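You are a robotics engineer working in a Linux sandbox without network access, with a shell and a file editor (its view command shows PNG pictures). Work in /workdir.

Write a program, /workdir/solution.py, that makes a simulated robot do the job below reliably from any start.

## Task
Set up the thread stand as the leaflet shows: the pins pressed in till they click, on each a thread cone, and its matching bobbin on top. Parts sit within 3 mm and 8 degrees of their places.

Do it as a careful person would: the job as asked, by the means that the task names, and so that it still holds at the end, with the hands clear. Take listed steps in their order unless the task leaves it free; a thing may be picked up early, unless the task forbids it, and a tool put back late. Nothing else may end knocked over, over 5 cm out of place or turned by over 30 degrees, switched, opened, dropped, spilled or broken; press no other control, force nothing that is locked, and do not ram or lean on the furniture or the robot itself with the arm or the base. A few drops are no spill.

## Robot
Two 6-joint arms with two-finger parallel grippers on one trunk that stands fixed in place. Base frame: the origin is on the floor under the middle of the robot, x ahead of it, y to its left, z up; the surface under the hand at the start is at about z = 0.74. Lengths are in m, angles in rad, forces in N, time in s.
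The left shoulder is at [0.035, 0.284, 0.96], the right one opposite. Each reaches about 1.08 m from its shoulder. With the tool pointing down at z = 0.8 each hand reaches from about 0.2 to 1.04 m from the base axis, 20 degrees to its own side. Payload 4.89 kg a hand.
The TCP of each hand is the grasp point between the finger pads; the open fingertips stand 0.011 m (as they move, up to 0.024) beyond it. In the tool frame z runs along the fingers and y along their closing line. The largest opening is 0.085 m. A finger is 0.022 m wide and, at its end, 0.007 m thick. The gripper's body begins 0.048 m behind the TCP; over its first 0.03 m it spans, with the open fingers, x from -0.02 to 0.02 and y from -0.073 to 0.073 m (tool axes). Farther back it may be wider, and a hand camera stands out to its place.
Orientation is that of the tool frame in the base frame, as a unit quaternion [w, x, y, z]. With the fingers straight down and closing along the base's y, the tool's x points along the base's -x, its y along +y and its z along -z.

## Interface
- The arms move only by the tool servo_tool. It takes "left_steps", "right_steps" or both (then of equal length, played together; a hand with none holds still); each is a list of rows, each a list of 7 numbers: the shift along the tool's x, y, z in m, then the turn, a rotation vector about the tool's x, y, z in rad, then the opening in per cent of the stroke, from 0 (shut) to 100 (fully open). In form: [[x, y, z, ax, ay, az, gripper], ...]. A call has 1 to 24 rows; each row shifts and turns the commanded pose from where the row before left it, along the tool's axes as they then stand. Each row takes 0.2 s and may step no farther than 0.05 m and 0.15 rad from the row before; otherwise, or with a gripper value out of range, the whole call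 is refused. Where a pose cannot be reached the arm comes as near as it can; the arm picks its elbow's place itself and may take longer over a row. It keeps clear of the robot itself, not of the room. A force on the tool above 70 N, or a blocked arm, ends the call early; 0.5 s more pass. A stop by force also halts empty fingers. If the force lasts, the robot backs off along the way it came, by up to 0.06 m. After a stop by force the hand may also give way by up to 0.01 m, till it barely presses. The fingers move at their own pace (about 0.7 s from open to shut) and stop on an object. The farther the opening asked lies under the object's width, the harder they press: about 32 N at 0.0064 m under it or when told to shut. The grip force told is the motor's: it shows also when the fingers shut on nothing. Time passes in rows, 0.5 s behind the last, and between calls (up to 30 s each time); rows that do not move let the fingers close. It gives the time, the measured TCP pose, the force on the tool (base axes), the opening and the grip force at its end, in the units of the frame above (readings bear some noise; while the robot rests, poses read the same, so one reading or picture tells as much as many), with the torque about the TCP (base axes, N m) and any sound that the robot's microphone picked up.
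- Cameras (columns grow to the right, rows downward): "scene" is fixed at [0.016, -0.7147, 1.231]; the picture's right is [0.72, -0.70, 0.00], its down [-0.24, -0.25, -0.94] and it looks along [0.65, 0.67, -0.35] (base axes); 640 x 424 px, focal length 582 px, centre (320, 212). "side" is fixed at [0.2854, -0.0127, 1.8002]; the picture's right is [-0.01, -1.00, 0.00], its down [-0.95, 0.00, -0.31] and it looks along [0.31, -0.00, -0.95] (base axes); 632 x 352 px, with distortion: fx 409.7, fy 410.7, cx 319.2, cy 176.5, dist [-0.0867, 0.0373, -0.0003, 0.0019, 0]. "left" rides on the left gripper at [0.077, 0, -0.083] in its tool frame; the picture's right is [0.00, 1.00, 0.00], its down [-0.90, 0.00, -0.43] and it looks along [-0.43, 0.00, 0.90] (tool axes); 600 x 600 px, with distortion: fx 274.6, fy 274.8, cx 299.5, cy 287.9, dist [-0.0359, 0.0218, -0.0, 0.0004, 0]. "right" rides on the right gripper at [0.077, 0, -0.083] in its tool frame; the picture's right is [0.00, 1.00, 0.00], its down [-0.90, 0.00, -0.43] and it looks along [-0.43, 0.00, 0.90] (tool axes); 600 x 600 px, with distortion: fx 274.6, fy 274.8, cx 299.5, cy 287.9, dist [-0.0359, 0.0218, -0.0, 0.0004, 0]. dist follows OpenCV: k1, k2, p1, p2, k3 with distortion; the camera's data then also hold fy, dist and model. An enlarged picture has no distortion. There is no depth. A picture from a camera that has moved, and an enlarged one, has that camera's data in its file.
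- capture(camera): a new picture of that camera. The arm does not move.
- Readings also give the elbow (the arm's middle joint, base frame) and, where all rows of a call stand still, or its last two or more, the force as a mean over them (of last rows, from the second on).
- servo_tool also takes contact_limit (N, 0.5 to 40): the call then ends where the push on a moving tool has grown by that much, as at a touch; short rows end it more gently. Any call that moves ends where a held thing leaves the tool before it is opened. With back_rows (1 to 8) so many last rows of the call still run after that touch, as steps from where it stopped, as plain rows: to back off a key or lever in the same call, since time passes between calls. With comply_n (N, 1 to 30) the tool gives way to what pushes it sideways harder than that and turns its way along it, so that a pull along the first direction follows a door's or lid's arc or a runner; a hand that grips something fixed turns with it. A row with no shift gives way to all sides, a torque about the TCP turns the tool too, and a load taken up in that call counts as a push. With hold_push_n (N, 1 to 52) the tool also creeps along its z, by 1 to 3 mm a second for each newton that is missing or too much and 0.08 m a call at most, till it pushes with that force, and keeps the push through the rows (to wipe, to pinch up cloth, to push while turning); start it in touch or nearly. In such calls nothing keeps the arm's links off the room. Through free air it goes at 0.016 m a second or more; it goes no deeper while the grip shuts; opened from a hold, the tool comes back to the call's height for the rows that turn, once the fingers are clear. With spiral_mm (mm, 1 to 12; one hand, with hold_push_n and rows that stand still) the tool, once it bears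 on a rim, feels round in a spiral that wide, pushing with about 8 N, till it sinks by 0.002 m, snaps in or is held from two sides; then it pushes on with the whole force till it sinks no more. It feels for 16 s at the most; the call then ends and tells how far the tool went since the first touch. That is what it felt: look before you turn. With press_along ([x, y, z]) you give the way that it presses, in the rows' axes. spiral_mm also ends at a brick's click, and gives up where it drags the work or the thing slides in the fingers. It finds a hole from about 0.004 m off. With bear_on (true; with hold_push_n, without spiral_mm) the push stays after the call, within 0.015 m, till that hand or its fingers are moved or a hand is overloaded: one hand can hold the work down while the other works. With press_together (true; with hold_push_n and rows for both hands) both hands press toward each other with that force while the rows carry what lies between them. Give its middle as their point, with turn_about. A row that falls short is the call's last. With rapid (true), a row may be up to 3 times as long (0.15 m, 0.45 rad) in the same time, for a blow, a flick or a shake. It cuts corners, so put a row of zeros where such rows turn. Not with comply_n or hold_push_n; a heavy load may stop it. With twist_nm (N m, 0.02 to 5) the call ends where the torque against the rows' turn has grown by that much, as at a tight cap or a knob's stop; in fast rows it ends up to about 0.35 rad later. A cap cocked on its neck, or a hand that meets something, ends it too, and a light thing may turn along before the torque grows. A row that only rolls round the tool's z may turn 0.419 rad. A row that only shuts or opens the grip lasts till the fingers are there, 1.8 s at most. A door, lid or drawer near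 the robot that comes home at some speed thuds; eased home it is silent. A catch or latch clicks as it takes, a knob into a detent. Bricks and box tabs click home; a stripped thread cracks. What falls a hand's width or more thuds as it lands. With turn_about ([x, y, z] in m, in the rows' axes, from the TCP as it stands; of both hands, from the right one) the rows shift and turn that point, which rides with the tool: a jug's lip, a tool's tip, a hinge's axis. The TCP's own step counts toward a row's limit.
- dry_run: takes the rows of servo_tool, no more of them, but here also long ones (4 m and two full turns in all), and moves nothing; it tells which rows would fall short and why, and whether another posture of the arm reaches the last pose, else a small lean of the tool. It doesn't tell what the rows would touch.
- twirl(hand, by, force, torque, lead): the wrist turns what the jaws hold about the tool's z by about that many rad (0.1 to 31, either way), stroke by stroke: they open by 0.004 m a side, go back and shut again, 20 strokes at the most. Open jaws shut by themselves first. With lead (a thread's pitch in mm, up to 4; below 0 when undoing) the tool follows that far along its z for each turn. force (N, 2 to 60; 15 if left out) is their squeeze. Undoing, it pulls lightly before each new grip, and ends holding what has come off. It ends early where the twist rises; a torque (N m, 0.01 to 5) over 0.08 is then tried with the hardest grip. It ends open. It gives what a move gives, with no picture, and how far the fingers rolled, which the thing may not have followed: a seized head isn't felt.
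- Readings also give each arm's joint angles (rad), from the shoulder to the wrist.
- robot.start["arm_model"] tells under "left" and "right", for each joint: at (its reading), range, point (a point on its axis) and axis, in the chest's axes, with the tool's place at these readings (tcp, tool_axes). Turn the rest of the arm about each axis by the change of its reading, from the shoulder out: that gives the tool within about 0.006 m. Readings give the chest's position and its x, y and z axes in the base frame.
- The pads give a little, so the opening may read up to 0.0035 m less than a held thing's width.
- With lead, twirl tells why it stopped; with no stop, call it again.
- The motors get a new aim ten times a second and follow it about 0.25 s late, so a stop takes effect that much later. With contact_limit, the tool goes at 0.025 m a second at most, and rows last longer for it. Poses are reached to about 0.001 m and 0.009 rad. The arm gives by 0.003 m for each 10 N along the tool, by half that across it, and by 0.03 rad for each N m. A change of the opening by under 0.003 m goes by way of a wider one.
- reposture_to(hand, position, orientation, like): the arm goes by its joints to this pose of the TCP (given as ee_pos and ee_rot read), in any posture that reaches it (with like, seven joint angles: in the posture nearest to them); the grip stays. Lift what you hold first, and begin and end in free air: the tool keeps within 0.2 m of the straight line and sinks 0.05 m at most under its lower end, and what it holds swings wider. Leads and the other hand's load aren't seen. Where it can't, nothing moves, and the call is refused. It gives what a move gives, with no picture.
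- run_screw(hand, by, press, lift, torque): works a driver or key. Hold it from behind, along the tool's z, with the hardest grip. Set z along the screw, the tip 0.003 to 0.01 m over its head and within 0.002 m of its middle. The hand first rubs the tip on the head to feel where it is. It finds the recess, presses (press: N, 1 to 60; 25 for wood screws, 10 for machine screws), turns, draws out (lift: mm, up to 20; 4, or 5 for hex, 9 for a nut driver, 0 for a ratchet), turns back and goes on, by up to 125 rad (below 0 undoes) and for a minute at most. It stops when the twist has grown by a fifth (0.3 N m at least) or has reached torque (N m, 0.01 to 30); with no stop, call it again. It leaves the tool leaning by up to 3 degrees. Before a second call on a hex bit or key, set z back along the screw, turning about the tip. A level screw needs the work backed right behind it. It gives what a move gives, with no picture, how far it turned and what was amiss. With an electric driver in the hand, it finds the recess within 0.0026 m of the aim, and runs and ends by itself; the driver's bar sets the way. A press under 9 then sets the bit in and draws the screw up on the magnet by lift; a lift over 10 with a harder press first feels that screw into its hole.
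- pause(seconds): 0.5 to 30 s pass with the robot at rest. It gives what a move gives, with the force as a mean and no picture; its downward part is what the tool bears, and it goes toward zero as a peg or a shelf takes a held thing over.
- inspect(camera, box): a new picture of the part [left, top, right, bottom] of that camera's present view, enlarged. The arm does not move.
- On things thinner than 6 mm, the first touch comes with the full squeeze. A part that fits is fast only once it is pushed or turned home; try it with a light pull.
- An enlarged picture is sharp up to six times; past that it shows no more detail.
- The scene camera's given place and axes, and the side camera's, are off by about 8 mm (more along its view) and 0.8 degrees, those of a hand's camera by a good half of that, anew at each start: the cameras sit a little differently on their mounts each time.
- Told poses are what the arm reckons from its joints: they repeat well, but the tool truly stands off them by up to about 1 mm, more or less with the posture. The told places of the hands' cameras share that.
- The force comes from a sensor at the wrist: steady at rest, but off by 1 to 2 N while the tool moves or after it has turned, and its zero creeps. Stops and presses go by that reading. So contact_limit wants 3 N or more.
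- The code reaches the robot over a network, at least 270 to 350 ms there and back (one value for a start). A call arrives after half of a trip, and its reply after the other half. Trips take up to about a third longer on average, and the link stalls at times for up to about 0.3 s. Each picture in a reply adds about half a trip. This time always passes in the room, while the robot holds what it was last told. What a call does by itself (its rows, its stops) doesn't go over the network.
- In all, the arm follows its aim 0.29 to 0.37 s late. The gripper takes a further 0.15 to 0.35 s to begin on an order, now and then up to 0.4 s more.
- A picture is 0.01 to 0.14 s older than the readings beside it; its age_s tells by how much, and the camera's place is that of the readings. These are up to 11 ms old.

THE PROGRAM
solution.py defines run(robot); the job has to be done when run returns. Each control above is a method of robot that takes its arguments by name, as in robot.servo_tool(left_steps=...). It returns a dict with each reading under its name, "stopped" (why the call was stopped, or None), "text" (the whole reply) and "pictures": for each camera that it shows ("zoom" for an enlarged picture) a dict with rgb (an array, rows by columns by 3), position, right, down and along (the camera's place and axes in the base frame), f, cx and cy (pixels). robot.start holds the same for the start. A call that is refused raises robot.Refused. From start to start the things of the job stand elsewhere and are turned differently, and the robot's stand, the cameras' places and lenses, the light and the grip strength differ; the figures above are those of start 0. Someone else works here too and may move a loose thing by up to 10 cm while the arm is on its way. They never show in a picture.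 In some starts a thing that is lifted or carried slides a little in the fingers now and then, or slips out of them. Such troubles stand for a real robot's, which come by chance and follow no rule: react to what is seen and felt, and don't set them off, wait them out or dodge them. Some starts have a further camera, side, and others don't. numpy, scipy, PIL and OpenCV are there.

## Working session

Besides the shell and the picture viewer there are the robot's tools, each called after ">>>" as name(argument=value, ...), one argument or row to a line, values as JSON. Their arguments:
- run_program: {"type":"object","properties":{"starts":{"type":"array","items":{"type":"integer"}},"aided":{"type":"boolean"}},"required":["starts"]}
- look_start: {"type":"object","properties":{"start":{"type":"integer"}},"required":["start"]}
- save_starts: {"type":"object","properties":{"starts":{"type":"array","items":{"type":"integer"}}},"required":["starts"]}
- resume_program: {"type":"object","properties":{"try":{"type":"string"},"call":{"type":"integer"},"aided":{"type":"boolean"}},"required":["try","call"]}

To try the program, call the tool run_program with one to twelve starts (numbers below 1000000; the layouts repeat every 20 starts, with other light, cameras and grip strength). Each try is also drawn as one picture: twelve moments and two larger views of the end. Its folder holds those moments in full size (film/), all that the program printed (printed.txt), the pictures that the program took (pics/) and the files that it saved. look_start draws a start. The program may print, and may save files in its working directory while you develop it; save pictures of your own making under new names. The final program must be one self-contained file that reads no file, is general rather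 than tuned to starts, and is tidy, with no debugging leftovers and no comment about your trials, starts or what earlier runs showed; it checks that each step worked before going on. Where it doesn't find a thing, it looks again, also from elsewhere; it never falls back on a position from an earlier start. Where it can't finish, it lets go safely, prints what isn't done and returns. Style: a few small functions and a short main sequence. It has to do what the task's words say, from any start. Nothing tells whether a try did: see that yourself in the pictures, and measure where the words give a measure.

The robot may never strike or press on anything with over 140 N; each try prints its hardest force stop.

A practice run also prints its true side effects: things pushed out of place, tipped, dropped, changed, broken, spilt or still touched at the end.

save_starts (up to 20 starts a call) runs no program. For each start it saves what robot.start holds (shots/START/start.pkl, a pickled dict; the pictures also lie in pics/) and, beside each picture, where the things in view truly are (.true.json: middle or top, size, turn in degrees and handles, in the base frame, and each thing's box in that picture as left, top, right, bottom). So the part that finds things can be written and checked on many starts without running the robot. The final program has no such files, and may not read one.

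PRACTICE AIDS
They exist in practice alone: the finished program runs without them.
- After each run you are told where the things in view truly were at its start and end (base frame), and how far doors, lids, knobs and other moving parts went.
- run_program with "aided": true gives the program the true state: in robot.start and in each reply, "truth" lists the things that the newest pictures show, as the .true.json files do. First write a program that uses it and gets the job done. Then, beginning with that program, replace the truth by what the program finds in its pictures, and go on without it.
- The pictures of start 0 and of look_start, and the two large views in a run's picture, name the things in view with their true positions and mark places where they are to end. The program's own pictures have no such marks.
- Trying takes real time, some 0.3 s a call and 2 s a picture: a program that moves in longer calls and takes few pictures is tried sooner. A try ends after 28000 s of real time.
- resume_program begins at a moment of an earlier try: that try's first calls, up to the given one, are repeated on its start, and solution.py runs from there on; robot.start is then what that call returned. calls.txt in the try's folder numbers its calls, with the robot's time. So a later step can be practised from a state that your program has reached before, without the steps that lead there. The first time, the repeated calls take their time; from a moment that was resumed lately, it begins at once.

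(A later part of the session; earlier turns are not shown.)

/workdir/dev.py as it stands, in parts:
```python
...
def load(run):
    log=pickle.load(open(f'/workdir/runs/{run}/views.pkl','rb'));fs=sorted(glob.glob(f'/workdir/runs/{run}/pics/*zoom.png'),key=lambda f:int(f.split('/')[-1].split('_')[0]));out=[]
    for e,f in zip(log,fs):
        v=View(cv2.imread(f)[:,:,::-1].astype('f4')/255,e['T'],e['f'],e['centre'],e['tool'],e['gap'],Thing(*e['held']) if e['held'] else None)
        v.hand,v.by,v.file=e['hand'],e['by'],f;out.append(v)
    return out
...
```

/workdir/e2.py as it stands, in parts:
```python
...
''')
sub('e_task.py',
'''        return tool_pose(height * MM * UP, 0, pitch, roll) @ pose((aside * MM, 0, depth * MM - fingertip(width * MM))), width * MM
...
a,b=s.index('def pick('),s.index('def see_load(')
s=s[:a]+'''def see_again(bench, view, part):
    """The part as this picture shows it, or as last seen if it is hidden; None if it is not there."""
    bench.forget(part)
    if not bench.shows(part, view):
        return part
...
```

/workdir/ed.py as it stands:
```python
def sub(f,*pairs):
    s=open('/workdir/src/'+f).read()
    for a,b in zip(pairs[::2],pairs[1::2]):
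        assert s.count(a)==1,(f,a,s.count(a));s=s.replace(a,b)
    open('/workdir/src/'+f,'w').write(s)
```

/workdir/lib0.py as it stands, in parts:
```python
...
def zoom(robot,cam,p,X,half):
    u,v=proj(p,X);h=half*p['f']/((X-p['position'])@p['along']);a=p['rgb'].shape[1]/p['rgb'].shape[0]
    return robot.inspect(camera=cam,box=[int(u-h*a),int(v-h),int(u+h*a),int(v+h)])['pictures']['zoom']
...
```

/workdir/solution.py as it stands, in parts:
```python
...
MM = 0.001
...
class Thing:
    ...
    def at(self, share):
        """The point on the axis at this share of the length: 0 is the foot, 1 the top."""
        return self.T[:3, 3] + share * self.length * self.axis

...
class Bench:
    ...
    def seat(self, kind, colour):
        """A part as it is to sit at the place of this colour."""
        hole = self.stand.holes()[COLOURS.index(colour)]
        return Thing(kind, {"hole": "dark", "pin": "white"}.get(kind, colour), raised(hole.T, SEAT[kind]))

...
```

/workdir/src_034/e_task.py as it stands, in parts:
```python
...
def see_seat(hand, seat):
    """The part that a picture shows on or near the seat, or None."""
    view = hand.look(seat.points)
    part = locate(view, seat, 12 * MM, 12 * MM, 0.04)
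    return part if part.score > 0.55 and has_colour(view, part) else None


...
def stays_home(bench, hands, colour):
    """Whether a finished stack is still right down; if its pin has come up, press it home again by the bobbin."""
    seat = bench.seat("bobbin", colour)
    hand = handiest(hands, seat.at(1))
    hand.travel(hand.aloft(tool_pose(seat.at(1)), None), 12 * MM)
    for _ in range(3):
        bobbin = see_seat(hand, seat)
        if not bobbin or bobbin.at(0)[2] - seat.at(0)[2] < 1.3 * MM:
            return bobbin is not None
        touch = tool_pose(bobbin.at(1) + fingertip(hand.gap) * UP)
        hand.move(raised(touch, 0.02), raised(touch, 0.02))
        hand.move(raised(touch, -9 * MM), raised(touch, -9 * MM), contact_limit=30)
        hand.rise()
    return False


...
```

```bash
cd /workdir && cat mkresume.py; cat build.sh; tail -20 runs/034_start40/calls.txt | cut -c1-200; ls runs/034_start40; grep -n "red" runs/034_start40/log.txt | grep -v locate | cut -c1-200 | head -40
```

```text
# usage: mkresume.py RUN CALL KIND COLOUR : solution.py that mounts this one part from that moment on
from t33 import *
import os
r,call,step=sys.argv[1],int(sys.argv[2]),(sys.argv[3],sys.argv[4])
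log=pickle.load(open(f'runs/{r}/views.pkl','rb'));fs=sorted(glob.glob(f'runs/{r}/pics/*zoom.json'),key=lambda f:int(f.split('/')[-1].split('_')[0]));cal={}
for e,f in zip(log[::-1],fs[::-1]):
    if e['hand'] not in cal: cal[e['hand']]=((inv(e['tool']@CAMERA)@e['T']).tolist(),float(json.load(open(f))['position'][2]-(e['tool']@CAMERA)[2,3]))
b=Bench(stand_of(r),STEPS[STEPS.index(step):])
for l in open(f'runs/{r}/log.txt'):
    if l[0]=='#' and int(l.split()[0][1:])>call: break
    if '  note' in l: b.note(th(re.search(TH,l)))
    if 'locate aim' in l:
        a,c=[th(m) for m in re.finditer(TH,l)]
        if c.score>.5: b.stand=b.stand.moved(pose((c.at(0)-a.at(0))*(1,1,0)))
loose=[(t.kind,t.colour,t.T.tolist()) for t in b.loose if (t.kind,t.colour) in b.todo or t.kind=='block']
os.system('./build.sh')
open('solution.py','a').write(f'''
def _run(robot):
    hands = right, left = Hand(robot, "right"), Hand(robot, "left")
    right.other, left.other = left, right
    for h in hands: h.mount_error, h.height_error = np.array({cal}[h.name][0]), {cal}[h.name][1]; h.parked = abs(h.T[1,3]) > .5
    b = Bench(Thing("stand", "wood", np.array({b.stand.T.tolist()})), {b.todo}); _N[0] = 100
    b.loose = [Thing(k, c, np.array(T)) for k, c, T in {loose}]
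    {"mount(b, hands, *%s)" % (step,) if len(sys.argv) < 6 else "b.todo = []; print([stays_home(b, hands, c) for c in COLOURS])"}
_init = Hand.__init__
def _i(self, robot, name):
    robot.start.setdefault("arm_model", {({h:{'point':np.array(pickle.load(open('shots/0/start.pkl','rb'))['arm_model'][h]['point']).tolist()} for h in ('left','right')})})
    robot.start.setdefault("pictures", {{}}).update(robot.capture(camera=name)["pictures"])
    for k, v in robot.pause(seconds=0.5).items(): robot.start.setdefault(k, v)
    _init(self, robot, name)
Hand.__init__ = _i
''')
#!/bin/bash
cat src/[a-z]_*.py | sed "s/_KINDS = \[0\], set(), ()/_KINDS = [0], set(), (${1})/" > solution.py
374 913.1 s inspect
375 915.0 s servo_tool
376 917.3 s servo_tool
377 918.5 s servo_tool
378 920.1 s servo_tool
379 921.7 s servo_tool
380 922.0 s inspect
381 925.7 s servo_tool
382 926.0 s inspect
383 928.7 s servo_tool
384 929.0 s inspect
385 931.7 s servo_tool
386 932.0 s inspect
387 935.3 s servo_tool
388 935.6 s inspect
389 938.3 s servo_tool
390 938.6 s inspect
391 941.3 s servo_tool
392 941.8 s inspect
393 946.0 s servo_tool
calls.txt
film
film.png
log.txt
pics
printed.txt
solution.py
views.pkl
39:#30 t=82   note bobbin/red@[ 572.8 -178.4  743. ] ax[-0. -0.  1.] s0.86
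43:#30 t=82   note cone/red@[566.1 252.7 742.9] ax[ 0. -0.  1.] s0.95
84:#48 t=132 aim place  right pin red -> T[720.9  42.5 865.8][ 0.79  -0.003 -0.003] (0.7s)
93:#55 t=144 place place  right pin red -> True (0.8s)
249:#135 t=312 survey mount  (right left) (cone/red@[721.6  43.2 796. ] ax[0. 0. 1.] s0.00) -> None (0.0s)
250:#135 t=312 choose mount  (right left) cone/red@[721.6  43.2 796. ] ax[0. 0. 1.] s0.00 -> (cone/red@[566.2 252.6 743. ] ax[ 0. -0.  1.] s0.98 cone/red@[721.6  43.2 796. ] ax[0. 0. 1.] s0.00) (0.3s)
251:#135 t=312 best_grip pick  (right left) cone/red@[566.2 252.6 743. ] ax[ 0. -0.  1.] s0.98 cone/red@[721.6  43.2 796. ] ax[0. 0. 1.] s0.00 -> (right T[566.2 252.6 796.6][0.524 0.    0.001] 0.033) 
255:#137 t=318 best_grip pick  (right) cone/red@[567.2 253.1 742.9] ax[-0.    -0.001  1.   ] s0.91 cone/red@[721.6  43.2 796. ] ax[0. 0. 1.] s0.00 -> (right T[567.2 253.  796.5][ 0.524 -0.001  0.001] 
259:#139 t=322 best_grip pick  (right) cone/red@[567.5 253.  742.9] ax[-0.002 -0.001  1.   ] s0.98 cone/red@[721.6  43.2 796. ] ax[0. 0. 1.] s0.00 -> (right T[567.4 252.9 796.5][ 0.524 -0.002  0.   ] 
263:#142 t=330 pick mount  (right left) cone/red@[566.2 252.6 743. ] ax[ 0. -0.  1.] s0.98 cone/red@[721.6  43.2 796. ] ax[0. 0. 1.] s0.00 -> right (2.6s)
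264:#142 t=330 best_pose place  right cone/red@[721.6  43.2 796. ] ax[0. 0. 1.] s0.00 cone/red@[ 0.   0.  53.6] ax[-0.  0. -1.] s0.98 0.033 -> (0.6746 T[721.6  43.2 849.6][ 0.522 -0.     0.   ]) (0.1s
270:#144 t=334 aim place  right cone red -> T[721.3  43.1 849.5][0.525 0.001 0.006] (0.7s)
279:#150 t=346 sits place  right cone/red@[721.8  43.  796. ] ax[0. 0. 1.] s0.00 -> True (0.5s)
280:#150 t=346 place place  right cone red -> True (1.3s)
362:#189 t=438       servo l 15  [664.7  41.  958.4] F [0.5, 0.2, -0.4] gap 0.0 15.9 heard: thud | stopped in row 14 (left hand): the held thing left the tool; the commanded pose is now the measured o
450:#235 t=586       servo l 18  [707.5  51.2 957.7] F [0.5, 0.3, 0.0] gap 0.0 14.4 heard: thud | stopped in row 15 (left hand): the held thing left the tool; the commanded pose is now the measured on
513:#266 t=676       servo l 18  [614.  -11.7 959.4] F [0.1, 0.0, -0.8] gap 0.0 15.3 heard: thud | stopped in row 14 (left hand): the held thing left the tool; the commanded pose is now the measured o
560:#289 t=746 survey mount  (right left) (bobbin/red@[719.6  42.7 852. ] ax[0. 0. 1.] s0.00) -> None (0.0s)
561:#289 t=746 choose mount  (right left) bobbin/red@[719.6  42.7 852. ] ax[0. 0. 1.] s0.00 -> (bobbin/red@[ 574.  -177.6  743. ] ax[-0.  0.  1.] s0.87 bobbin/red@[719.6  42.7 852. ] ax[0. 0. 1.] s0.0
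562:#289 t=746 best_grip pick  (right left) bobbin/red@[ 574.  -177.6  743. ] ax[-0.  0.  1.] s0.87 bobbin/red@[719.6  42.7 852. ] ax[0. 0. 1.] s0.00 -> (right T[ 574.  -177.6  768.9][ 0. -0. -0.] 0.0
567:#292 t=757 best_grip pick  (right) bobbin/red@[ 574.3 -178.   743.1] ax[-0.002  0.     1.   ] s0.86 bobbin/red@[719.6  42.7 852. ] ax[0. 0. 1.] s0.00 -> (right T[ 574.3 -178.   769. ][-0.    -0.00
571:#294 t=761 best_grip pick  (right) bobbin/red@[ 574.2 -178.2  743.3] ax[ 0.002 -0.001  1.   ] s0.90 bobbin/red@[719.6  42.7 852. ] ax[0. 0. 1.] s0.00 -> (right T[ 574.3 -178.2  769.2][0.    0.002 
575:#297 t=767 pick mount  (right left) bobbin/red@[ 574.  -177.6  743. ] ax[-0.  0.  1.] s0.87 bobbin/red@[719.6  42.7 852. ] ax[0. 0. 1.] s0.00 -> right (1.4s)
576:#297 t=767 best_pose place  right bobbin/red@[719.6  42.7 852. ] ax[0. 0. 1.] s0.00 bobbin/red@[ 0.   0.  25.9] ax[-0.  0. -1.] s0.90 0.025 -> (0.7111 T[719.6  42.7 877.9][0.261 0.    0.   ]) (0.1
582:#299 t=771 aim place  right bobbin red -> T[720.9  43.7 878.3][0.259 0.    0.   ] (0.3s)
591:#305 t=780 sits place  right bobbin/red@[721.1  43.4 852. ] ax[0. 0. 1.] s0.00 -> True (0.2s)
592:#305 t=780 place place  right bobbin red -> True (0.6s)
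756:#382 t=926 stays_home run  (right left) red -> True (0.2s)
```

```bash
cd /workdir && python3 - <<'E'
from ed import sub
sub('e_task.py','''    for _ in range(3):
        bobbin = see_seat(hand, seat)
        if not bobbin or bobbin.at(0)[2] - seat.at(0)[2] < 1.3 * MM:''','''    for slack in (0.8 * MM, 1.3 * MM, 1.3 * MM):
        bobbin = see_seat(hand, seat)
        if not bobbin or bobbin.at(0)[2] - seat.at(0)[2] < slack:''')
E
python3 mkresume.py 034_start40 380 bobbin purple home && tail -5 solution.py | cut -c1-150
```

```text
    robot.start.setdefault("arm_model", {'left': {'point': [[0.06, 0.42, 0.0], [0.0346, 0.2843, 0.0], [0.0346, 0.2843, 0.0], [0.0706, 0.4109, 0.4248],
    robot.start.setdefault("pictures", {}).update(robot.capture(camera=name)["pictures"])
    for k, v in robot.pause(seconds=0.5).items(): robot.start.setdefault(k, v)
    _init(self, robot, name)
Hand.__init__ = _i
```

>>> resume_program(
  try="034_start40",
  call=380,
)

```text
start 40: the program ran to its end; ended at 951 s after 20 calls; force stops 0; side effects: none; picture: runs/035_start40/film.png
truly, at the start (base frame, m): red thread cone middle [0.566, 0.254, 0.771], turned 16.0 degrees; large red bobbin middle [0.573, -0.177, 0.749], turned -177.0 degrees; orange thread cone middle [0.735, 0.155, 0.771], turned -56.0 degrees; large orange bobbin middle [0.744, -0.388, 0.749], turned -69.0 degrees; yellow thread cone middle [0.541, 0.044, 0.771], turned 74.0 degrees; large yellow bobbin middle [0.837, -0.394, 0.749], turned -140.0 degrees; green thread cone middle [0.668, 0.27, 0.771], turned -144.0 degrees; large green bobbin middle [0.635, -0.251, 0.749], turned -88.0 degrees; blue thread cone middle [0.813, 0.269, 0.771], turned 33.0 degrees; large blue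 bobbin middle [0.831, -0.03, 0.749], turned 85.0 degrees; purple thread cone middle [0.523, 0.181, 0.771], turned 178.0 degrees; large purple bobbin middle [0.568, -0.05, 0.749], turned 151.0 degrees; spool pin middle [0.738, -0.217, 0.798], turned -90.0 degrees; spool pin middle [0.738, -0.265, 0.798], turned -90.0 degrees; spool pin middle [0.738, -0.313, 0.798], turned -90.0 degrees; spool pin middle [0.786, -0.217, 0.798], turned -90.0 degrees
truly, at the end (base frame, m): red thread cone middle [0.72, 0.044, 0.824], turned 15.0 degrees; large red bobbin middle [0.72, 0.045, 0.858], turned -163.0 degrees; orange thread cone middle [0.72, -0.03, 0.824], turned -91.0 degrees; large orange bobbin middle [0.72, -0.03, 0.858], turned -55.0 degrees; yellow thread cone middle [0.72, -0.103, 0.824], turned 76.0 degrees; large yellow bobbin middle [0.72, -0.103, 0.858], turned -140.0 degrees; green thread cone middle [0.653, 0.044, 0.802], turned -128.0 degrees; large green bobbin middle [0.653, 0.044, 0.836], turned -89.0 degrees; blue thread cone middle [0.653, -0.029, 0.802], turned 6.0 degrees; large blue bobbin middle [0.653, -0.029, 0.836], turned 85.0 degrees; purple thread cone middle [0.652, -0.103, 0.802], turned 167.0 degrees; large purple bobbin middle [0.651, -0.102, 0.836], turned 151.0 degrees; spool pin middle [0.72, 0.044, 0.824], turned -91.0 degrees; spool pin middle [0.72, -0.104, 0.824], turned -120.0 degrees; spool pin middle [0.652, -0.029, 0.802], turned -75.0 degrees; spool pin middle [0.72, -0.03, 0.824], turned -89.0 degrees
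[True, True, True, True, True, True]
t [116, 950.5] cpu 2
```

```bash
cd /workdir && grep -n "servo\|stays_home" runs/035_start40/log.txt | cut -c1-230 | head -20; cp -r src src_036; cat src/[a-y]_*.py > solution.py; wc -l solution.py; python3 -m pyflakes solution.py 2>&1 | head; python3 -c "import solution"; grep -n "open(\|pickle\|_log\|truth\|print(" solution.py; awk 'length>120' solution.py | wc -l
```

```text
3:#101 t=929       servo r 10  [721.8  44.2 923.3] F [-1.2, -1.2, 0.2] gap 12.0 0.0 
6:#103 t=931       servo r 2  [720.5  44.1 908.7] F [-1.1, -0.4, 1.0] gap 12.0 0.0 
7:#104 t=934       servo r 2 {'contact_limit': 30} [720.8  44.  887.1] F [-0.4, -1.2, 14.3] gap 12.0 0.2 
8:#105 t=935       servo r 3  [719.6  44.4 924.3] F [-0.2, -0.4, -1.1] gap 12.0 0.0 
11:#106 t=935 stays_home _run  (right left) red -> True (0.4s)
12:#107 t=938       servo r 7  [719.7 -29.8 924. ] F [0.2, 0.0, -0.6] gap 12.0 0.1 
15:#108 t=938 stays_home _run  (right left) orange -> True (0.2s)
16:#109 t=941       servo r 7  [ 721.  -102.8  923.7] F [0.1, 0.4, -0.6] gap 12.0 0.0 
19:#110 t=941 stays_home _run  (right left) yellow -> True (0.2s)
20:#111 t=945       servo r 10  [652.2  44.7 924.2] F [0.2, -0.6, -1.2] gap 12.0 0.1 
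23:#112 t=945 stays_home _run  (right left) green -> True (0.2s)
24:#113 t=948       servo r 7  [651.5 -30.  923.9] F [0.0, 0.6, -0.6] gap 12.0 0.1 
27:#114 t=948 stays_home _run  (right left) blue -> True (0.1s)
28:#115 t=950       servo r 7  [ 652.1 -102.9  923.9] F [-0.4, 0.1, -0.4] gap 12.0 0.1 
31:#116 t=950 stays_home _run  (right left) purple -> True (0.2s)
1112 solution.py
python3.13: No module named pyflakes
448:    def in_the_open(point):
457:    return next((fit for fit in fits if fit.score > 0.55 and has_colour(view, fit) and in_the_open(fit.at(1))), None)
1106:        print(f"Stopped: {reason}.")
1112:    print(f"Not done: {undone}." if todo else "The thread stand is set up.")
0
```

>>> run_program(
  starts=[47,48,49,50,51,52,53,54,55,56,57,58],
)

```text
start 47: the program ran to its end; ended at 846 s after 353 calls; force stops 0; side effects: none; picture: runs/036_start47/film.png
truly, at the start (base frame, m): red thread cone middle [0.483, 0.103, 0.771], turned -39.0 degrees; large red bobbin middle [0.638, -0.464, 0.749], turned 178.0 degrees; orange thread cone middle [0.529, 0.196, 0.771], turned -5.0 degrees; large orange bobbin middle [0.449, -0.151, 0.749], turned 29.0 degrees; yellow thread cone middle [0.439, 0.035, 0.77], turned -76.0 degrees; large yellow bobbin middle [0.776, -0.473, 0.749], turned 124.0 degrees; green thread cone middle [0.709, 0.208, 0.771], turned 133.0 degrees; large green bobbin middle [0.474, -0.273, 0.749], turned 4.0 degrees; blue thread cone middle [0.771, -0.151, 0.771], turned -30.0 degrees; large blue bobbin middle [0.699, -0.468, 0.749], turned -174.0 degrees; purple thread cone middle [0.76, -0.243, 0.771], turned -98.0 degrees; large purple bobbin middle [0.532, -0.469, 0.749], turned -38.0 degrees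; spool pin middle [0.688, -0.317, 0.798], turned -90.0 degrees; spool pin middle [0.688, -0.365, 0.798], turned -90.0 degrees; spool pin middle [0.688, -0.413, 0.798], turned -90.0 degrees; spool pin middle [0.736, -0.317, 0.798], turned -90.0 degrees
truly, at the end (base frame, m): red thread cone middle [0.67, -0.056, 0.824], turned -38.0 degrees; large red bobbin middle [0.67, -0.056, 0.858], turned -166.0 degrees; orange thread cone middle [0.669, -0.129, 0.824], turned -19.0 degrees; large orange bobbin middle [0.67, -0.129, 0.858], turned 29.0 degrees; yellow thread cone middle [0.67, -0.204, 0.824], turned -75.0 degrees; large yellow bobbin middle [0.67, -0.204, 0.858], turned 140.0 degrees; green thread cone middle [0.603, -0.056, 0.802], turned 104.0 degrees; large green bobbin middle [0.603, -0.056, 0.836], turned 18.0 degrees; blue thread cone middle [0.602, -0.129, 0.802], turned -8.0 degrees; large blue bobbin middle [0.603, -0.129, 0.836], turned -84.0 degrees; purple thread cone middle [0.602, -0.203, 0.802], turned -68.0 degrees; large purple bobbin middle [0.602, -0.203, 0.836], turned -23.0 degrees; spool pin middle [0.67, -0.056, 0.825], turned -60.0 degrees; spool pin middle [0.67, -0.204, 0.824], turned -90.0 degrees; spool pin middle [0.602, -0.13, 0.802], turned -121.0 degrees; spool pin middle [0.67, -0.13, 0.824], turned -91.0 degrees
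The thread stand is set up.

start 48: the program ran to its end; ended at 814 s after 352 calls; force stops 0; side effects: none; picture: runs/036_start48/film.png
truly, at the start (base frame, m): red thread cone middle [0.521, 0.267, 0.771], turned -72.0 degrees; large red bobbin middle [0.541, -0.447, 0.746], turned 146.0 degrees; orange thread cone middle [0.763, 0.135, 0.771], turned -5.0 degrees; large orange bobbin middle [0.501, -0.325, 0.749], turned 109.0 degrees; yellow thread cone middle [0.482, 0.173, 0.771], turned -46.0 degrees; large yellow bobbin middle [0.459, 0.052, 0.749], turned 71.0 degrees; green thread cone middle [0.519, 0.075, 0.771], turned 179.0 degrees; large green bobbin middle [0.567, -0.203, 0.749], turned 168.0 degrees; blue thread cone middle [0.754, 0.292, 0.771], turned 36.0 degrees; large blue bobbin middle [0.758, 0.002, 0.749], turned 138.0 degrees; purple thread cone middle [0.658, 0.251, 0.771], turned -139.0 degrees; large purple bobbin middle [0.515, -0.03, 0.749], turned -18.0 degrees; spool pin middle [0.688, -0.217, 0.798], turned -90.0 degrees; spool pin middle [0.688, -0.265, 0.798], turned -90.0 degrees; spool pin middle [0.688, -0.313, 0.798], turned -90.0 degrees; spool pin middle [0.736, -0.217, 0.798], turned -90.0 degrees
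truly, at the end (base frame, m): red thread cone middle [0.671, 0.044, 0.824], turned -87.0 degrees; large red bobbin middle [0.671, 0.044, 0.858], turned 161.0 degrees; orange thread cone middle [0.671, -0.03, 0.824], turned -35.0 degrees; large orange bobbin middle [0.671, -0.03, 0.858], turned 109.0 degrees; yellow thread cone middle [0.671, -0.104, 0.824], turned -60.0 degrees; large yellow bobbin middle [0.671, -0.103, 0.858], turned 43.0 degrees; green thread cone middle [0.603, 0.044, 0.802], turned 173.0 degrees; large green bobbin middle [0.603, 0.044, 0.836], turned -138.0 degrees; blue thread cone middle [0.603, -0.029, 0.802], turned 6.0 degrees; large blue bobbin middle [0.603, -0.03, 0.836], turned -88.0 degrees; purple thread cone middle [0.603, -0.104, 0.802], turned -154.0 degrees; large purple bobbin middle [0.603, -0.104, 0.836], turned -19.0 degrees; spool pin middle [0.671, 0.044, 0.824], turned -90.0 degrees; spool pin middle [0.671, -0.104, 0.824], turned -105.0 degrees; spool pin middle [0.603, -0.03, 0.802], turned -91.0 degrees; spool pin middle [0.671, -0.03, 0.824], turned -118.0 degrees
The thread stand is set up.

start 49: the program ran to its end; ended at 949 s after 370 calls; force stops 0; side effects: none; picture: runs/036_start49/film.png
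truly, at the start (base frame, m): red thread cone middle [0.516, 0.284, 0.771], turned 150.0 degrees; large red bobbin middle [0.559, -0.31, 0.749], turned 177.0 degrees; orange thread cone middle [0.461, 0.016, 0.771], turned 88.0 degrees; large orange bobbin middle [0.459, 0.082, 0.749], turned -47.0 degrees; yellow thread cone middle [0.785, 0.295, 0.771], turned -66.0 degrees; large yellow bobbin middle [0.562, -0.245, 0.749], turned -89.0 degrees; green thread cone middle [0.615, 0.133, 0.771], turned 65.0 degrees; large green bobbin middle [0.715, -0.403, 0.749], turned 135.0 degrees; blue thread cone middle [0.786, 0.173, 0.771], turned 6.0 degrees; large blue bobbin middle [0.441, -0.114, 0.748], turned -156.0 degrees; purple thread cone middle [0.663, 0.325, 0.771], turned -165.0 degrees; large purple bobbin middle [0.516, -0.362, 0.749], turned 141.0 degrees; spool pin middle [0.688, -0.217, 0.798], turned -90.0 degrees; spool pin middle [0.688, -0.265, 0.798], turned -90.0 degrees; spool pin middle [0.688, -0.313, 0.798], turned -90.0 degrees; spool pin middle [0.736, -0.217, 0.798], turned -90.0 degrees
truly, at the end (base frame, m): red thread cone middle [0.67, 0.044, 0.824], turned 151.0 degrees; large red bobbin middle [0.671, 0.044, 0.858], turned -166.0 degrees; orange thread cone middle [0.67, -0.029, 0.824], turned 88.0 degrees; large orange bobbin middle [0.671, -0.029, 0.858], turned -46.0 degrees; yellow thread cone middle [0.671, -0.103, 0.824], turned -97.0 degrees; large yellow bobbin middle [0.671, -0.103, 0.858], turned -90.0 degrees; green thread cone middle [0.603, 0.044, 0.802], turned 38.0 degrees; large green bobbin middle [0.603, 0.044, 0.836], turned 150.0 degrees; blue thread cone middle [0.602, -0.03, 0.802], turned -23.0 degrees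; large blue bobbin middle [0.602, -0.03, 0.836], turned 130.0 degrees; purple thread cone middle [0.603, -0.104, 0.802], turned 166.0 degrees; large purple bobbin middle [0.604, -0.104, 0.836], turned 157.0 degrees; spool pin middle [0.671, 0.044, 0.824], turned -105.0 degrees; spool pin middle [0.67, -0.104, 0.824], turned -90.0 degrees; spool pin middle [0.603, -0.03, 0.802], turned -75.0 degrees; spool pin middle [0.671, -0.03, 0.824], turned -90.0 degrees
The thread stand is set up.

start 50: the program ran to its end; ended at 796 s after 341 calls; force stops 0; side effects: none; picture: runs/036_start50/film.png
truly, at the start (base frame, m): red thread cone middle [0.569, 0.332, 0.771], turned -137.0 degrees; large red bobbin middle [0.856, -0.314, 0.749], turned -65.0 degrees; orange thread cone middle [0.675, 0.21, 0.771], turned 14.0 degrees; large orange bobbin middle [0.886, -0.035, 0.749], turned 165.0 degrees; yellow thread cone middle [0.574, 0.189, 0.771], turned 87.0 degrees; large yellow bobbin middle [0.585, -0.152, 0.749], turned 169.0 degrees; green thread cone middle [0.75, 0.338, 0.771], turned -29.0 degrees; large green bobbin middle [0.714, -0.207, 0.749], turned 8.0 degrees; blue thread cone middle [0.833, 0.35, 0.771], turned 108.0 degrees; large blue bobbin middle [0.546, 0.05, 0.749], turned -103.0 degrees; purple thread cone middle [0.849, 0.129, 0.771], turned 2.0 degrees; large purple bobbin middle [0.67, -0.156, 0.749], turned -43.0 degrees; spool pin middle [0.788, -0.167, 0.798], turned -90.0 degrees; spool pin middle [0.788, -0.215, 0.798], turned -90.0 degrees; spool pin middle [0.788, -0.263, 0.798], turned -90.0 degrees; spool pin middle [0.836, -0.167, 0.798], turned -90.0 degrees
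truly, at the end (base frame, m): red thread cone middle [0.771, 0.094, 0.824], turned -167.0 degrees; large red bobbin middle [0.772, 0.094, 0.858], turned -65.0 degrees; orange thread cone middle [0.771, 0.02, 0.824], turned -3.0 degrees; large orange bobbin middle [0.771, 0.021, 0.858], turned 150.0 degrees; yellow thread cone middle [0.771, -0.054, 0.824], turned 72.0 degrees; large yellow bobbin middle [0.771, -0.054, 0.858], turned 170.0 degrees; green thread cone middle [0.703, 0.095, 0.802], turned -58.0 degrees; large green bobbin middle [0.703, 0.094, 0.836], turned 8.0 degrees; blue thread cone middle [0.703, 0.021, 0.802], turned 82.0 degrees; large blue bobbin middle [0.704, 0.021, 0.836], turned -133.0 degrees; purple thread cone middle [0.703, -0.053, 0.802], turned -13.0 degrees; large purple bobbin middle [0.703, -0.053, 0.836], turned -43.0 degrees; spool pin middle [0.771, 0.094, 0.825], turned -45.0 degrees; spool pin middle [0.771, -0.054, 0.824], turned -105.0 degrees; spool pin middle [0.703, 0.02, 0.802], turned -90.0 degrees; spool pin middle [0.771, 0.02, 0.824], turned -120.0 degrees
The thread stand is set up.

start 51: the program ran to its end; ended at 735 s after 330 calls; force stops 0; side effects: none; picture: runs/036_start51/film.png
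truly, at the start (base frame, m): red thread cone middle [0.487, 0.305, 0.771], turned -161.0 degrees; large red bobbin middle [0.734, -0.374, 0.749], turned -50.0 degrees; orange thread cone middle [0.628, 0.2, 0.771], turned -95.0 degrees; large orange bobbin middle [0.456, 0.095, 0.749], turned -23.0 degrees; yellow thread cone middle [0.48, 0.212, 0.771], turned 69.0 degrees; large yellow bobbin middle [0.618, -0.369, 0.749], turned -167.0 degrees; green thread cone middle [0.646, 0.123, 0.771], turned 177.0 degrees; large green bobbin middle [0.485, -0.175, 0.749], turned 46.0 degrees; blue thread cone middle [0.774, 0.298, 0.771], turned 92.0 degrees; large blue bobbin middle [0.53, 0.11, 0.749], turned 35.0 degrees; purple thread cone middle [0.475, -0.001, 0.771], turned -121.0 degrees; large purple bobbin middle [0.541, -0.114, 0.749], turned -8.0 degrees; spool pin middle [0.688, -0.217, 0.798], turned -90.0 degrees; spool pin middle [0.688, -0.265, 0.798], turned -90.0 degrees; spool pin middle [0.688, -0.313, 0.798], turned -90.0 degrees; spool pin middle [0.736, -0.217, 0.798], turned -90.0 degrees
truly, at the end (base frame, m): red thread cone middle [0.671, 0.044, 0.824], turned -175.0 degrees; large red bobbin middle [0.671, 0.044, 0.858], turned -21.0 degrees; orange thread cone middle [0.67, -0.03, 0.824], turned -95.0 degrees; large orange bobbin middle [0.67, -0.03, 0.858], turned -23.0 degrees; yellow thread cone middle [0.671, -0.104, 0.824], turned 38.0 degrees; large yellow bobbin middle [0.671, -0.104, 0.858], turned -167.0 degrees; green thread cone middle [0.603, 0.045, 0.802], turned -154.0 degrees; large green bobbin middle [0.604, 0.044, 0.836], turned 46.0 degrees; blue thread cone middle [0.603, -0.03, 0.802], turned 62.0 degrees; large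 blue bobbin middle [0.603, -0.03, 0.836], turned 35.0 degrees; purple thread cone middle [0.602, -0.103, 0.802], turned -121.0 degrees; large purple bobbin middle [0.603, -0.103, 0.836], turned 7.0 degrees; spool pin middle [0.671, 0.044, 0.824], turned -104.0 degrees; spool pin middle [0.671, -0.104, 0.824], turned -105.0 degrees; spool pin middle [0.603, -0.03, 0.802], turned -89.0 degrees; spool pin middle [0.671, -0.03, 0.824], turned -120.0 degrees
The thread stand is set up.

start 52: the program ran to its end; ended at 775 s after 345 calls; force stops 0; side effects: none; picture: runs/036_start52/film.png
truly, at the start (base frame, m): red thread cone middle [0.736, 0.274, 0.771], turned -71.0 degrees; large red bobbin middle [0.525, -0.48, 0.746], turned 0.0 degrees; orange thread cone middle [0.749, 0.08, 0.771], turned -38.0 degrees; large orange bobbin middle [0.659, -0.437, 0.749], turned 161.0 degrees; yellow thread cone middle [0.572, -0.056, 0.771], turned -97.0 degrees; large yellow bobbin middle [0.843, -0.024, 0.749], turned 143.0 degrees; green thread cone middle [0.695, 0.207, 0.771], turned -151.0 degrees; large green bobbin middle [0.52, -0.136, 0.749], turned 11.0 degrees; blue thread cone middle [0.49, 0.042, 0.77], turned -46.0 degrees; large blue bobbin middle [0.838, -0.35, 0.749], turned -54.0 degrees; purple thread cone middle [0.814, 0.176, 0.771], turned -61.0 degrees; large purple bobbin middle [0.823, -0.121, 0.749], turned 118.0 degrees; spool pin middle [0.738, -0.267, 0.798], turned -90.0 degrees; spool pin middle [0.738, -0.315, 0.798], turned -90.0 degrees; spool pin middle [0.738, -0.363, 0.798], turned -90.0 degrees; spool pin middle [0.786, -0.267, 0.798], turned -90.0 degrees
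truly, at the end (base frame, m): red thread cone middle [0.721, -0.005, 0.824], turned -97.0 degrees; large red bobbin middle [0.721, -0.006, 0.858], turned 15.0 degrees; orange thread cone middle [0.721, -0.08, 0.824], turned -23.0 degrees; large orange bobbin middle [0.722, -0.079, 0.858], turned 161.0 degrees; yellow thread cone middle [0.721, -0.153, 0.824], turned -82.0 degrees; large yellow bobbin middle [0.722, -0.154, 0.858], turned 127.0 degrees; green thread cone middle [0.654, -0.006, 0.802], turned 173.0 degrees; large green bobbin middle [0.654, -0.006, 0.836], turned 12.0 degrees; blue thread cone middle [0.653, -0.08, 0.802], turned -46.0 degrees; large blue bobbin middle [0.653, -0.08, 0.836], turned -39.0 degrees; purple thread cone middle [0.653, -0.154, 0.802], turned -77.0 degrees; large purple bobbin middle [0.653, -0.154, 0.836], turned 117.0 degrees; spool pin middle [0.721, -0.006, 0.824], turned -90.0 degrees; spool pin middle [0.721, -0.154, 0.824], turned -120.0 degrees; spool pin middle [0.653, -0.08, 0.802], turned -77.0 degrees; spool pin middle [0.721, -0.08, 0.824], turned -120.0 degrees
The thread stand is set up.

start 53: the program ran to its end; ended at 759 s after 333 calls; force stops 0; side effects: none; picture: runs/036_start53/film.png
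truly, at the start (base frame, m): red thread cone middle [0.603, 0.292, 0.771], turned -105.0 degrees; large red bobbin middle [0.465, -0.089, 0.749], turned 98.0 degrees; orange thread cone middle [0.467, 0.149, 0.771], turned 40.0 degrees; large orange bobbin middle [0.6, -0.32, 0.749], turned 27.0 degrees; yellow thread cone middle [0.509, 0.366, 0.771], turned 127.0 degrees; large yellow bobbin middle [0.782, 0.049, 0.749], turned -160.0 degrees; green thread cone middle [0.471, 0.271, 0.771], turned -35.0 degrees; large green bobbin middle [0.648, -0.369, 0.747], turned -68.0 degrees; blue thread cone middle [0.723, 0.214, 0.771], turned 30.0 degrees; large blue bobbin middle [0.511, -0.202, 0.749], turned -88.0 degrees; purple thread cone middle [0.603, 0.227, 0.771], turned -179.0 degrees; large purple bobbin middle [0.465, -0.226, 0.749], turned 175.0 degrees; spool pin middle [0.688, -0.167, 0.798], turned -90.0 degrees; spool pin middle [0.688, -0.215, 0.798], turned -90.0 degrees; spool pin middle [0.688, -0.263, 0.798], turned -90.0 degrees; spool pin middle [0.736, -0.167, 0.798], turned -90.0 degrees
truly, at the end (base frame, m): red thread cone middle [0.67, 0.094, 0.824], turned -105.0 degrees; large red bobbin middle [0.67, 0.094, 0.858], turned 111.0 degrees; orange thread cone middle [0.671, 0.019, 0.824], turned 41.0 degrees; large orange bobbin middle [0.671, 0.02, 0.858], turned 27.0 degrees; yellow thread cone middle [0.671, -0.055, 0.824], turned 128.0 degrees; large yellow bobbin middle [0.671, -0.055, 0.858], turned -175.0 degrees; green thread cone middle [0.602, 0.094, 0.802], turned -37.0 degrees; large green bobbin middle [0.602, 0.094, 0.836], turned -39.0 degrees; blue thread cone middle [0.603, 0.02, 0.802], turned -1.0 degrees; large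 blue bobbin middle [0.603, 0.02, 0.836], turned -89.0 degrees; purple thread cone middle [0.603, -0.054, 0.802], turned 167.0 degrees; large purple bobbin middle [0.604, -0.054, 0.836], turned 175.0 degrees; spool pin middle [0.671, 0.094, 0.824], turned -90.0 degrees; spool pin middle [0.671, -0.054, 0.824], turned -105.0 degrees; spool pin middle [0.603, 0.019, 0.802], turned -90.0 degrees; spool pin middle [0.671, 0.02, 0.824], turned -120.0 degrees
The thread stand is set up.

start 54: the program ran to its end; ended at 815 s after 340 calls; force stops 0; side effects: none; picture: runs/036_start54/film.png
truly, at the start (base frame, m): red thread cone middle [0.59, 0.224, 0.771], turned -149.0 degrees; large red bobbin middle [0.602, -0.363, 0.749], turned 68.0 degrees; orange thread cone middle [0.69, 0.115, 0.771], turned 21.0 degrees; large orange bobbin middle [0.507, -0.194, 0.749], turned -9.0 degrees; yellow thread cone middle [0.842, 0.184, 0.771], turned -61.0 degrees; large yellow bobbin middle [0.496, -0.312, 0.749], turned -141.0 degrees; green thread cone middle [0.519, 0.002, 0.771], turned 138.0 degrees; large green bobbin middle [0.664, -0.326, 0.749], turned -178.0 degrees; blue thread cone middle [0.811, -0.061, 0.771], turned -109.0 degrees; large blue bobbin middle [0.844, -0.155, 0.749], turned -35.0 degrees; purple thread cone middle [0.827, 0.073, 0.771], turned -78.0 degrees; large purple bobbin middle [0.544, -0.147, 0.749], turned 52.0 degrees; spool pin middle [0.738, -0.317, 0.798], turned -90.0 degrees; spool pin middle [0.738, -0.365, 0.798], turned -90.0 degrees; spool pin middle [0.738, -0.413, 0.798], turned -90.0 degrees; spool pin middle [0.786, -0.317, 0.798], turned -90.0 degrees
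truly, at the end (base frame, m): red thread cone middle [0.722, -0.056, 0.824], turned -179.0 degrees; large red bobbin middle [0.721, -0.056, 0.858], turned 84.0 degrees; orange thread cone middle [0.72, -0.129, 0.824], turned 5.0 degrees; large orange bobbin middle [0.72, -0.13, 0.858], turned -10.0 degrees; yellow thread cone middle [0.721, -0.203, 0.824], turned -106.0 degrees; large yellow bobbin middle [0.721, -0.203, 0.858], turned -172.0 degrees; green thread cone middle [0.652, -0.056, 0.802], turned 137.0 degrees; large green bobbin middle [0.652, -0.056, 0.836], turned -164.0 degrees; blue thread cone middle [0.654, -0.13, 0.802], turned -109.0 degrees; large blue bobbin middle [0.654, -0.13, 0.836], turned -35.0 degrees; purple thread cone middle [0.653, -0.204, 0.802], turned -107.0 degrees; large purple bobbin middle [0.654, -0.205, 0.836], turned 51.0 degrees; spool pin middle [0.721, -0.056, 0.824], turned -75.0 degrees; spool pin middle [0.721, -0.204, 0.824], turned -90.0 degrees; spool pin middle [0.653, -0.13, 0.802], turned -90.0 degrees; spool pin middle [0.721, -0.13, 0.824], turned -90.0 degrees
The thread stand is set up.

start 55: the program ran to its end; ended at 771 s after 340 calls; force stops 0; side effects: none; picture: runs/036_start55/film.png
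truly, at the start (base frame, m): red thread cone middle [0.719, 0.205, 0.771], turned -67.0 degrees; large red bobbin middle [0.887, -0.494, 0.749], turned 151.0 degrees; orange thread cone middle [0.606, -0.094, 0.771], turned -120.0 degrees; large orange bobbin middle [0.737, -0.393, 0.749], turned -85.0 degrees; yellow thread cone middle [0.875, -0.035, 0.771], turned 177.0 degrees; large yellow bobbin middle [0.603, -0.246, 0.749], turned 35.0 degrees; green thread cone middle [0.783, 0.222, 0.771], turned -180.0 degrees; large green bobbin middle [0.77, -0.5, 0.749], turned -102.0 degrees; blue thread cone middle [0.685, 0.118, 0.771], turned -94.0 degrees; large blue bobbin middle [0.546, -0.172, 0.749], turned 63.0 degrees; purple thread cone middle [0.809, 0.098, 0.771], turned 13.0 degrees; large purple bobbin middle [0.817, -0.479, 0.749], turned -10.0 degrees; spool pin middle [0.788, -0.317, 0.798], turned -90.0 degrees; spool pin middle [0.788, -0.365, 0.798], turned -90.0 degrees; spool pin middle [0.788, -0.413, 0.798], turned -90.0 degrees; spool pin middle [0.836, -0.317, 0.798], turned -90.0 degrees
truly, at the end (base frame, m): red thread cone middle [0.772, -0.055, 0.824], turned -97.0 degrees; large red bobbin middle [0.772, -0.055, 0.858], turned 146.0 degrees; orange thread cone middle [0.771, -0.13, 0.824], turned -105.0 degrees; large orange bobbin middle [0.771, -0.13, 0.858], turned -85.0 degrees; yellow thread cone middle [0.772, -0.204, 0.824], turned -136.0 degrees; large yellow bobbin middle [0.772, -0.204, 0.858], turned 35.0 degrees; green thread cone middle [0.703, -0.055, 0.802], turned 150.0 degrees; large green bobbin middle [0.704, -0.055, 0.836], turned -89.0 degrees; blue thread cone middle [0.703, -0.129, 0.802], turned -109.0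 degrees; large blue bobbin middle [0.703, -0.13, 0.836], turned -13.0 degrees; purple thread cone middle [0.703, -0.203, 0.802], turned -22.0 degrees; large purple bobbin middle [0.704, -0.204, 0.836], turned -40.0 degrees; spool pin middle [0.771, -0.056, 0.824], turned -76.0 degrees; spool pin middle [0.771, -0.204, 0.824], turned -105.0 degrees; spool pin middle [0.703, -0.13, 0.802], turned -92.0 degrees; spool pin middle [0.771, -0.13, 0.824], turned -137.0 degrees
The thread stand is set up.

start 56: the program ran to its end; ended at 745 s after 330 calls; force stops 0; side effects: none; picture: runs/036_start56/film.png
truly, at the start (base frame, m): red thread cone middle [0.44, -0.07, 0.77], turned 78.0 degrees; large red bobbin middle [0.792, -0.342, 0.749], turned -2.0 degrees; orange thread cone middle [0.76, -0.132, 0.771], turned 26.0 degrees; large orange bobbin middle [0.626, -0.374, 0.749], turned 10.0 degrees; yellow thread cone middle [0.789, 0.227, 0.771], turned 15.0 degrees; large yellow bobbin middle [0.491, -0.181, 0.749], turned 1.0 degrees; green thread cone middle [0.531, 0.295, 0.771], turned 12.0 degrees; large green bobbin middle [0.478, -0.234, 0.749], turned 130.0 degrees; blue thread cone middle [0.473, 0.098, 0.771], turned 61.0 degrees; large blue bobbin middle [0.551, -0.301, 0.749], turned -177.0 degrees; purple thread cone middle [0.794, 0.146, 0.771], turned -85.0 degrees; large purple bobbin middle [0.489, -0.323, 0.749], turned -118.0 degrees; spool pin middle [0.688, -0.217, 0.798], turned -90.0 degrees; spool pin middle [0.688, -0.265, 0.798], turned -90.0 degrees; spool pin middle [0.688, -0.313, 0.798], turned -90.0 degrees; spool pin middle [0.736, -0.217, 0.798], turned -90.0 degrees
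truly, at the end (base frame, m): red thread cone middle [0.671, 0.044, 0.824], turned 77.0 degrees; large red bobbin middle [0.671, 0.044, 0.858], turned 13.0 degrees; orange thread cone middle [0.671, -0.03, 0.824], turned 41.0 degrees; large orange bobbin middle [0.671, -0.03, 0.858], turned 25.0 degrees; yellow thread cone middle [0.671, -0.103, 0.824], turned -15.0 degrees; large yellow bobbin middle [0.671, -0.103, 0.858], turned 1.0 degrees; green thread cone middle [0.602, 0.044, 0.802], turned -18.0 degrees; large green bobbin middle [0.603, 0.044, 0.836], turned 130.0 degrees; blue thread cone middle [0.603, -0.03, 0.802], turned 61.0 degrees; large blue bobbin middle [0.603, -0.03, 0.836], turned -163.0 degrees; purple thread cone middle [0.603, -0.103, 0.802], turned -99.0 degrees; large purple bobbin middle [0.603, -0.103, 0.836], turned -102.0 degrees; spool pin middle [0.671, 0.044, 0.824], turned -89.0 degrees; spool pin middle [0.671, -0.104, 0.824], turned -105.0 degrees; spool pin middle [0.603, -0.03, 0.802], turned -90.0 degrees; spool pin middle [0.671, -0.03, 0.824], turned -120.0 degrees
The thread stand is set up.

start 57: the program ran to its end; ended at 729 s after 332 calls; force stops 0; side effects: none; picture: runs/036_start57/film.png
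truly, at the start (base frame, m): red thread cone middle [0.855, 0.374, 0.771], turned 62.0 degrees; large red bobbin middle [0.559, -0.061, 0.749], turned -26.0 degrees; orange thread cone middle [0.555, 0.077, 0.771], turned -177.0 degrees; large orange bobbin middle [0.552, -0.115, 0.749], turned 29.0 degrees; yellow thread cone middle [0.724, 0.393, 0.771], turned -64.0 degrees; large yellow bobbin middle [0.546, -0.005, 0.749], turned 38.0 degrees; green thread cone middle [0.605, 0.292, 0.771], turned 138.0 degrees; large green bobbin middle [0.63, -0.154, 0.749], turned 33.0 degrees; blue thread cone middle [0.577, 0.138, 0.771], turned 93.0 degrees; large blue bobbin middle [0.544, -0.204, 0.749], turned 30.0 degrees; purple thread cone middle [0.801, 0.072, 0.771], turned -131.0 degrees; large purple bobbin middle [0.685, -0.312, 0.748], turned -161.0 degrees; spool pin middle [0.738, -0.117, 0.798], turned -90.0 degrees; spool pin middle [0.738, -0.165, 0.798], turned -90.0 degrees; spool pin middle [0.738, -0.213, 0.798], turned -90.0 degrees; spool pin middle [0.786, -0.117, 0.798], turned -90.0 degrees
truly, at the end (base frame, m): red thread cone middle [0.721, 0.144, 0.824], turned 32.0 degrees; large red bobbin middle [0.721, 0.144, 0.858], turned -11.0 degrees; orange thread cone middle [0.722, 0.07, 0.824], turned -155.0 degrees; large orange bobbin middle [0.722, 0.07, 0.858], turned 29.0 degrees; yellow thread cone middle [0.721, -0.004, 0.824], turned -96.0 degrees; large yellow bobbin middle [0.721, -0.004, 0.858], turned 39.0 degrees; green thread cone middle [0.653, 0.143, 0.802], turned 116.0 degrees; large green bobbin middle [0.653, 0.143, 0.836], turned 49.0 degrees; blue thread cone middle [0.653, 0.07, 0.802], turned 93.0 degrees; large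 blue bobbin middle [0.653, 0.069, 0.836], turned 30.0 degrees; purple thread cone middle [0.653, -0.004, 0.802], turned -18.0 degrees; large purple bobbin middle [0.653, -0.005, 0.836], turned -144.0 degrees; spool pin middle [0.721, 0.144, 0.824], turned -30.0 degrees; spool pin middle [0.721, -0.004, 0.824], turned -104.0 degrees; spool pin middle [0.653, 0.07, 0.802], turned -91.0 degrees; spool pin middle [0.721, 0.07, 0.824], turned -119.0 degrees
The thread stand is set up.

start 58: the program ran to its end; ended at 754 s after 332 calls; force stops 0; side effects: none; picture: runs/036_start58/film.png
truly, at the start (base frame, m): red thread cone middle [0.727, 0.269, 0.771], turned -138.0 degrees; large red bobbin middle [0.542, -0.422, 0.749], turned 124.0 degrees; orange thread cone middle [0.49, 0.142, 0.77], turned 50.0 degrees; large orange bobbin middle [0.823, -0.159, 0.749], turned 84.0 degrees; yellow thread cone middle [0.564, -0.132, 0.771], turned -151.0 degrees; large yellow bobbin middle [0.663, -0.354, 0.749], turned 46.0 degrees; green thread cone middle [0.825, -0.029, 0.771], turned 129.0 degrees; large green bobbin middle [0.831, -0.199, 0.749], turned -176.0 degrees; blue thread cone middle [0.797, 0.268, 0.771], turned 81.0 degrees; large blue bobbin middle [0.524, -0.359, 0.749], turned -68.0 degrees; purple thread cone middle [0.702, 0.195, 0.771], turned -116.0 degrees; large purple bobbin middle [0.74, -0.415, 0.749], turned -32.0 degrees; spool pin middle [0.738, -0.267, 0.798], turned -90.0 degrees; spool pin middle [0.738, -0.315, 0.798], turned -90.0 degrees; spool pin middle [0.738, -0.363, 0.798], turned -90.0 degrees; spool pin middle [0.786, -0.267, 0.798], turned -90.0 degrees
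truly, at the end (base frame, m): red thread cone middle [0.72, -0.005, 0.824], turned -168.0 degrees; large red bobbin middle [0.721, -0.006, 0.858], turned 124.0 degrees; orange thread cone middle [0.72, -0.08, 0.824], turned 49.0 degrees; large orange bobbin middle [0.72, -0.08, 0.858], turned 130.0 degrees; yellow thread cone middle [0.72, -0.154, 0.824], turned -135.0 degrees; large yellow bobbin middle [0.72, -0.154, 0.858], turned 46.0 degrees; green thread cone middle [0.652, -0.006, 0.802], turned 114.0 degrees; large green bobbin middle [0.652, -0.006, 0.836], turned -175.0 degrees; blue thread cone middle [0.653, -0.08, 0.802], turned 51.0 degrees; large blue bobbin middle [0.653, -0.08, 0.836], turned -69.0 degrees; purple thread cone middle [0.653, -0.154, 0.802], turned -132.0 degrees; large purple bobbin middle [0.653, -0.154, 0.836], turned 58.0 degrees; spool pin middle [0.72, -0.006, 0.824], turned -90.0 degrees; spool pin middle [0.721, -0.154, 0.824], turned -121.0 degrees; spool pin middle [0.652, -0.08, 0.802], turned -90.0 degrees; spool pin middle [0.72, -0.08, 0.824], turned -120.0 degrees
The thread stand is set up.
```

```bash
cd /workdir && ls runs/036_start47 runs/036_start47/film; ls runs/036_start47/pics | head -5; head -5 runs/036_start47/calls.txt; cat runs/036_start47/pics/$(ls runs/036_start47/pics | grep json | tail -1); grep -il "thud\|left the tool" -r runs/036_* | head; python3 - <<'E'
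import glob, json
for d in sorted(glob.glob('runs/036_*')):
    fs=sorted(glob.glob(d+'/pics/*zoom.json'),key=lambda f:int(f.split('/')[-1].split('_')[0]))
    hi=[(f.split('/')[-1].split('_')[0]) for f in fs if json.load(open(f))['position'][2]>1.085]
    print(d,len(fs),' '.join(hi))
E
```

```text
runs/036_start47:
calls.txt
film
film.png
pics
printed.txt
solution.py

runs/036_start47/film:
00_0s.png
01_34s.png
02_69s.png
03_95s.png
04_144s.png
05_186s.png
06_261s.png
07_328s.png
08_476s.png
09_587s.png
10_769s.png
11_846s.png
000_left.json
000_left.png
000_right.json
000_right.png
000_scene.json
1 3.7 s servo_tool
2 7.9 s servo_tool
3 8.2 s inspect
4 22.6 s servo_tool
5 23.1 s inspect
{"position": [0.5262, -0.2028, 1.0064], "right": [-0.0015, 1.0, -0.0003], "down": [0.9036, 0.0014, 0.4281], "along": [0.4281, 0.0003, -0.9037], "f": 1642.6, "cx": 363.2, "cy": 383.3, "age_s": 0.026}runs/036_start52/pics/269_zoom.png
runs/036_start47 96 004 043 046 049 051 055 207
runs/036_start48 95 004 043 046 049 051 055 334
runs/036_start49 104 004 043 046 049 051 056 227 245 279
runs/036_start50 94 004 042 045 048 051 055 242
runs/036_start51 90 004 043 046 049 051 055
runs/036_start52 93 004 043 046 049 051 055
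runs/036_start53 90 004 042 045 048 051 055
runs/036_start54 94 004 043 046 049 051 056 262
runs/036_start55 94 004 042 045 048 050 055 278
runs/036_start56 90 004 043 046 049 051 055
runs/036_start57 90 004 042 045 048 050 054
runs/036_start58 90 004 043 046 049 051 056
```

```bash
cd /workdir && cat > t60.py <<'E'
import glob, json, sys
from PIL import Image, ImageDraw
def row(run, call, before=3, after=2):
    fs=sorted(glob.glob(f'runs/{run}/pics/*zoom.png'),key=lambda f:int(f.split('/')[-1].split('_')[0]))
    ns=[int(f.split('/')[-1].split('_')[0]) for f in fs]
    i=min(range(len(ns)),key=lambda k:abs(ns[k]-call))
    return [(run,ns[k],fs[k]) for k in range(i-before,i+after+1)]
rows=[row(a.split(':')[0],int(a.split(':')[1])) for a in sys.argv[2:]]
S=300
M=Image.new('RGB',(S*6,S*len(rows)))
for r,rw in enumerate(rows):
    for c,(run,n,f) in enumerate(rw):
        im=Image.open(f).convert('RGB').resize((S,S));d=ImageDraw.Draw(im);d.rectangle((0,0,110,12),fill='black');d.text((2,0),f'{run} #{n}',fill='yellow')
        M.paste(im,(c*S,r*S))
M.save(sys.argv[1])
E
python3 t60.py v/f1.png 036_start47:207 036_start48:334 036_start50:242 036_start54:262; python3 t60.py v/f2.png 036_start49:227 036_start49:245 036_start49:279 036_start55:278
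python3 - <<'E'
from PIL import Image
import glob
fs=sorted(glob.glob('runs/036_*/film.png'))
print(Image.open(fs[0]).size)
E
```

```text
(1280, 1000)
```

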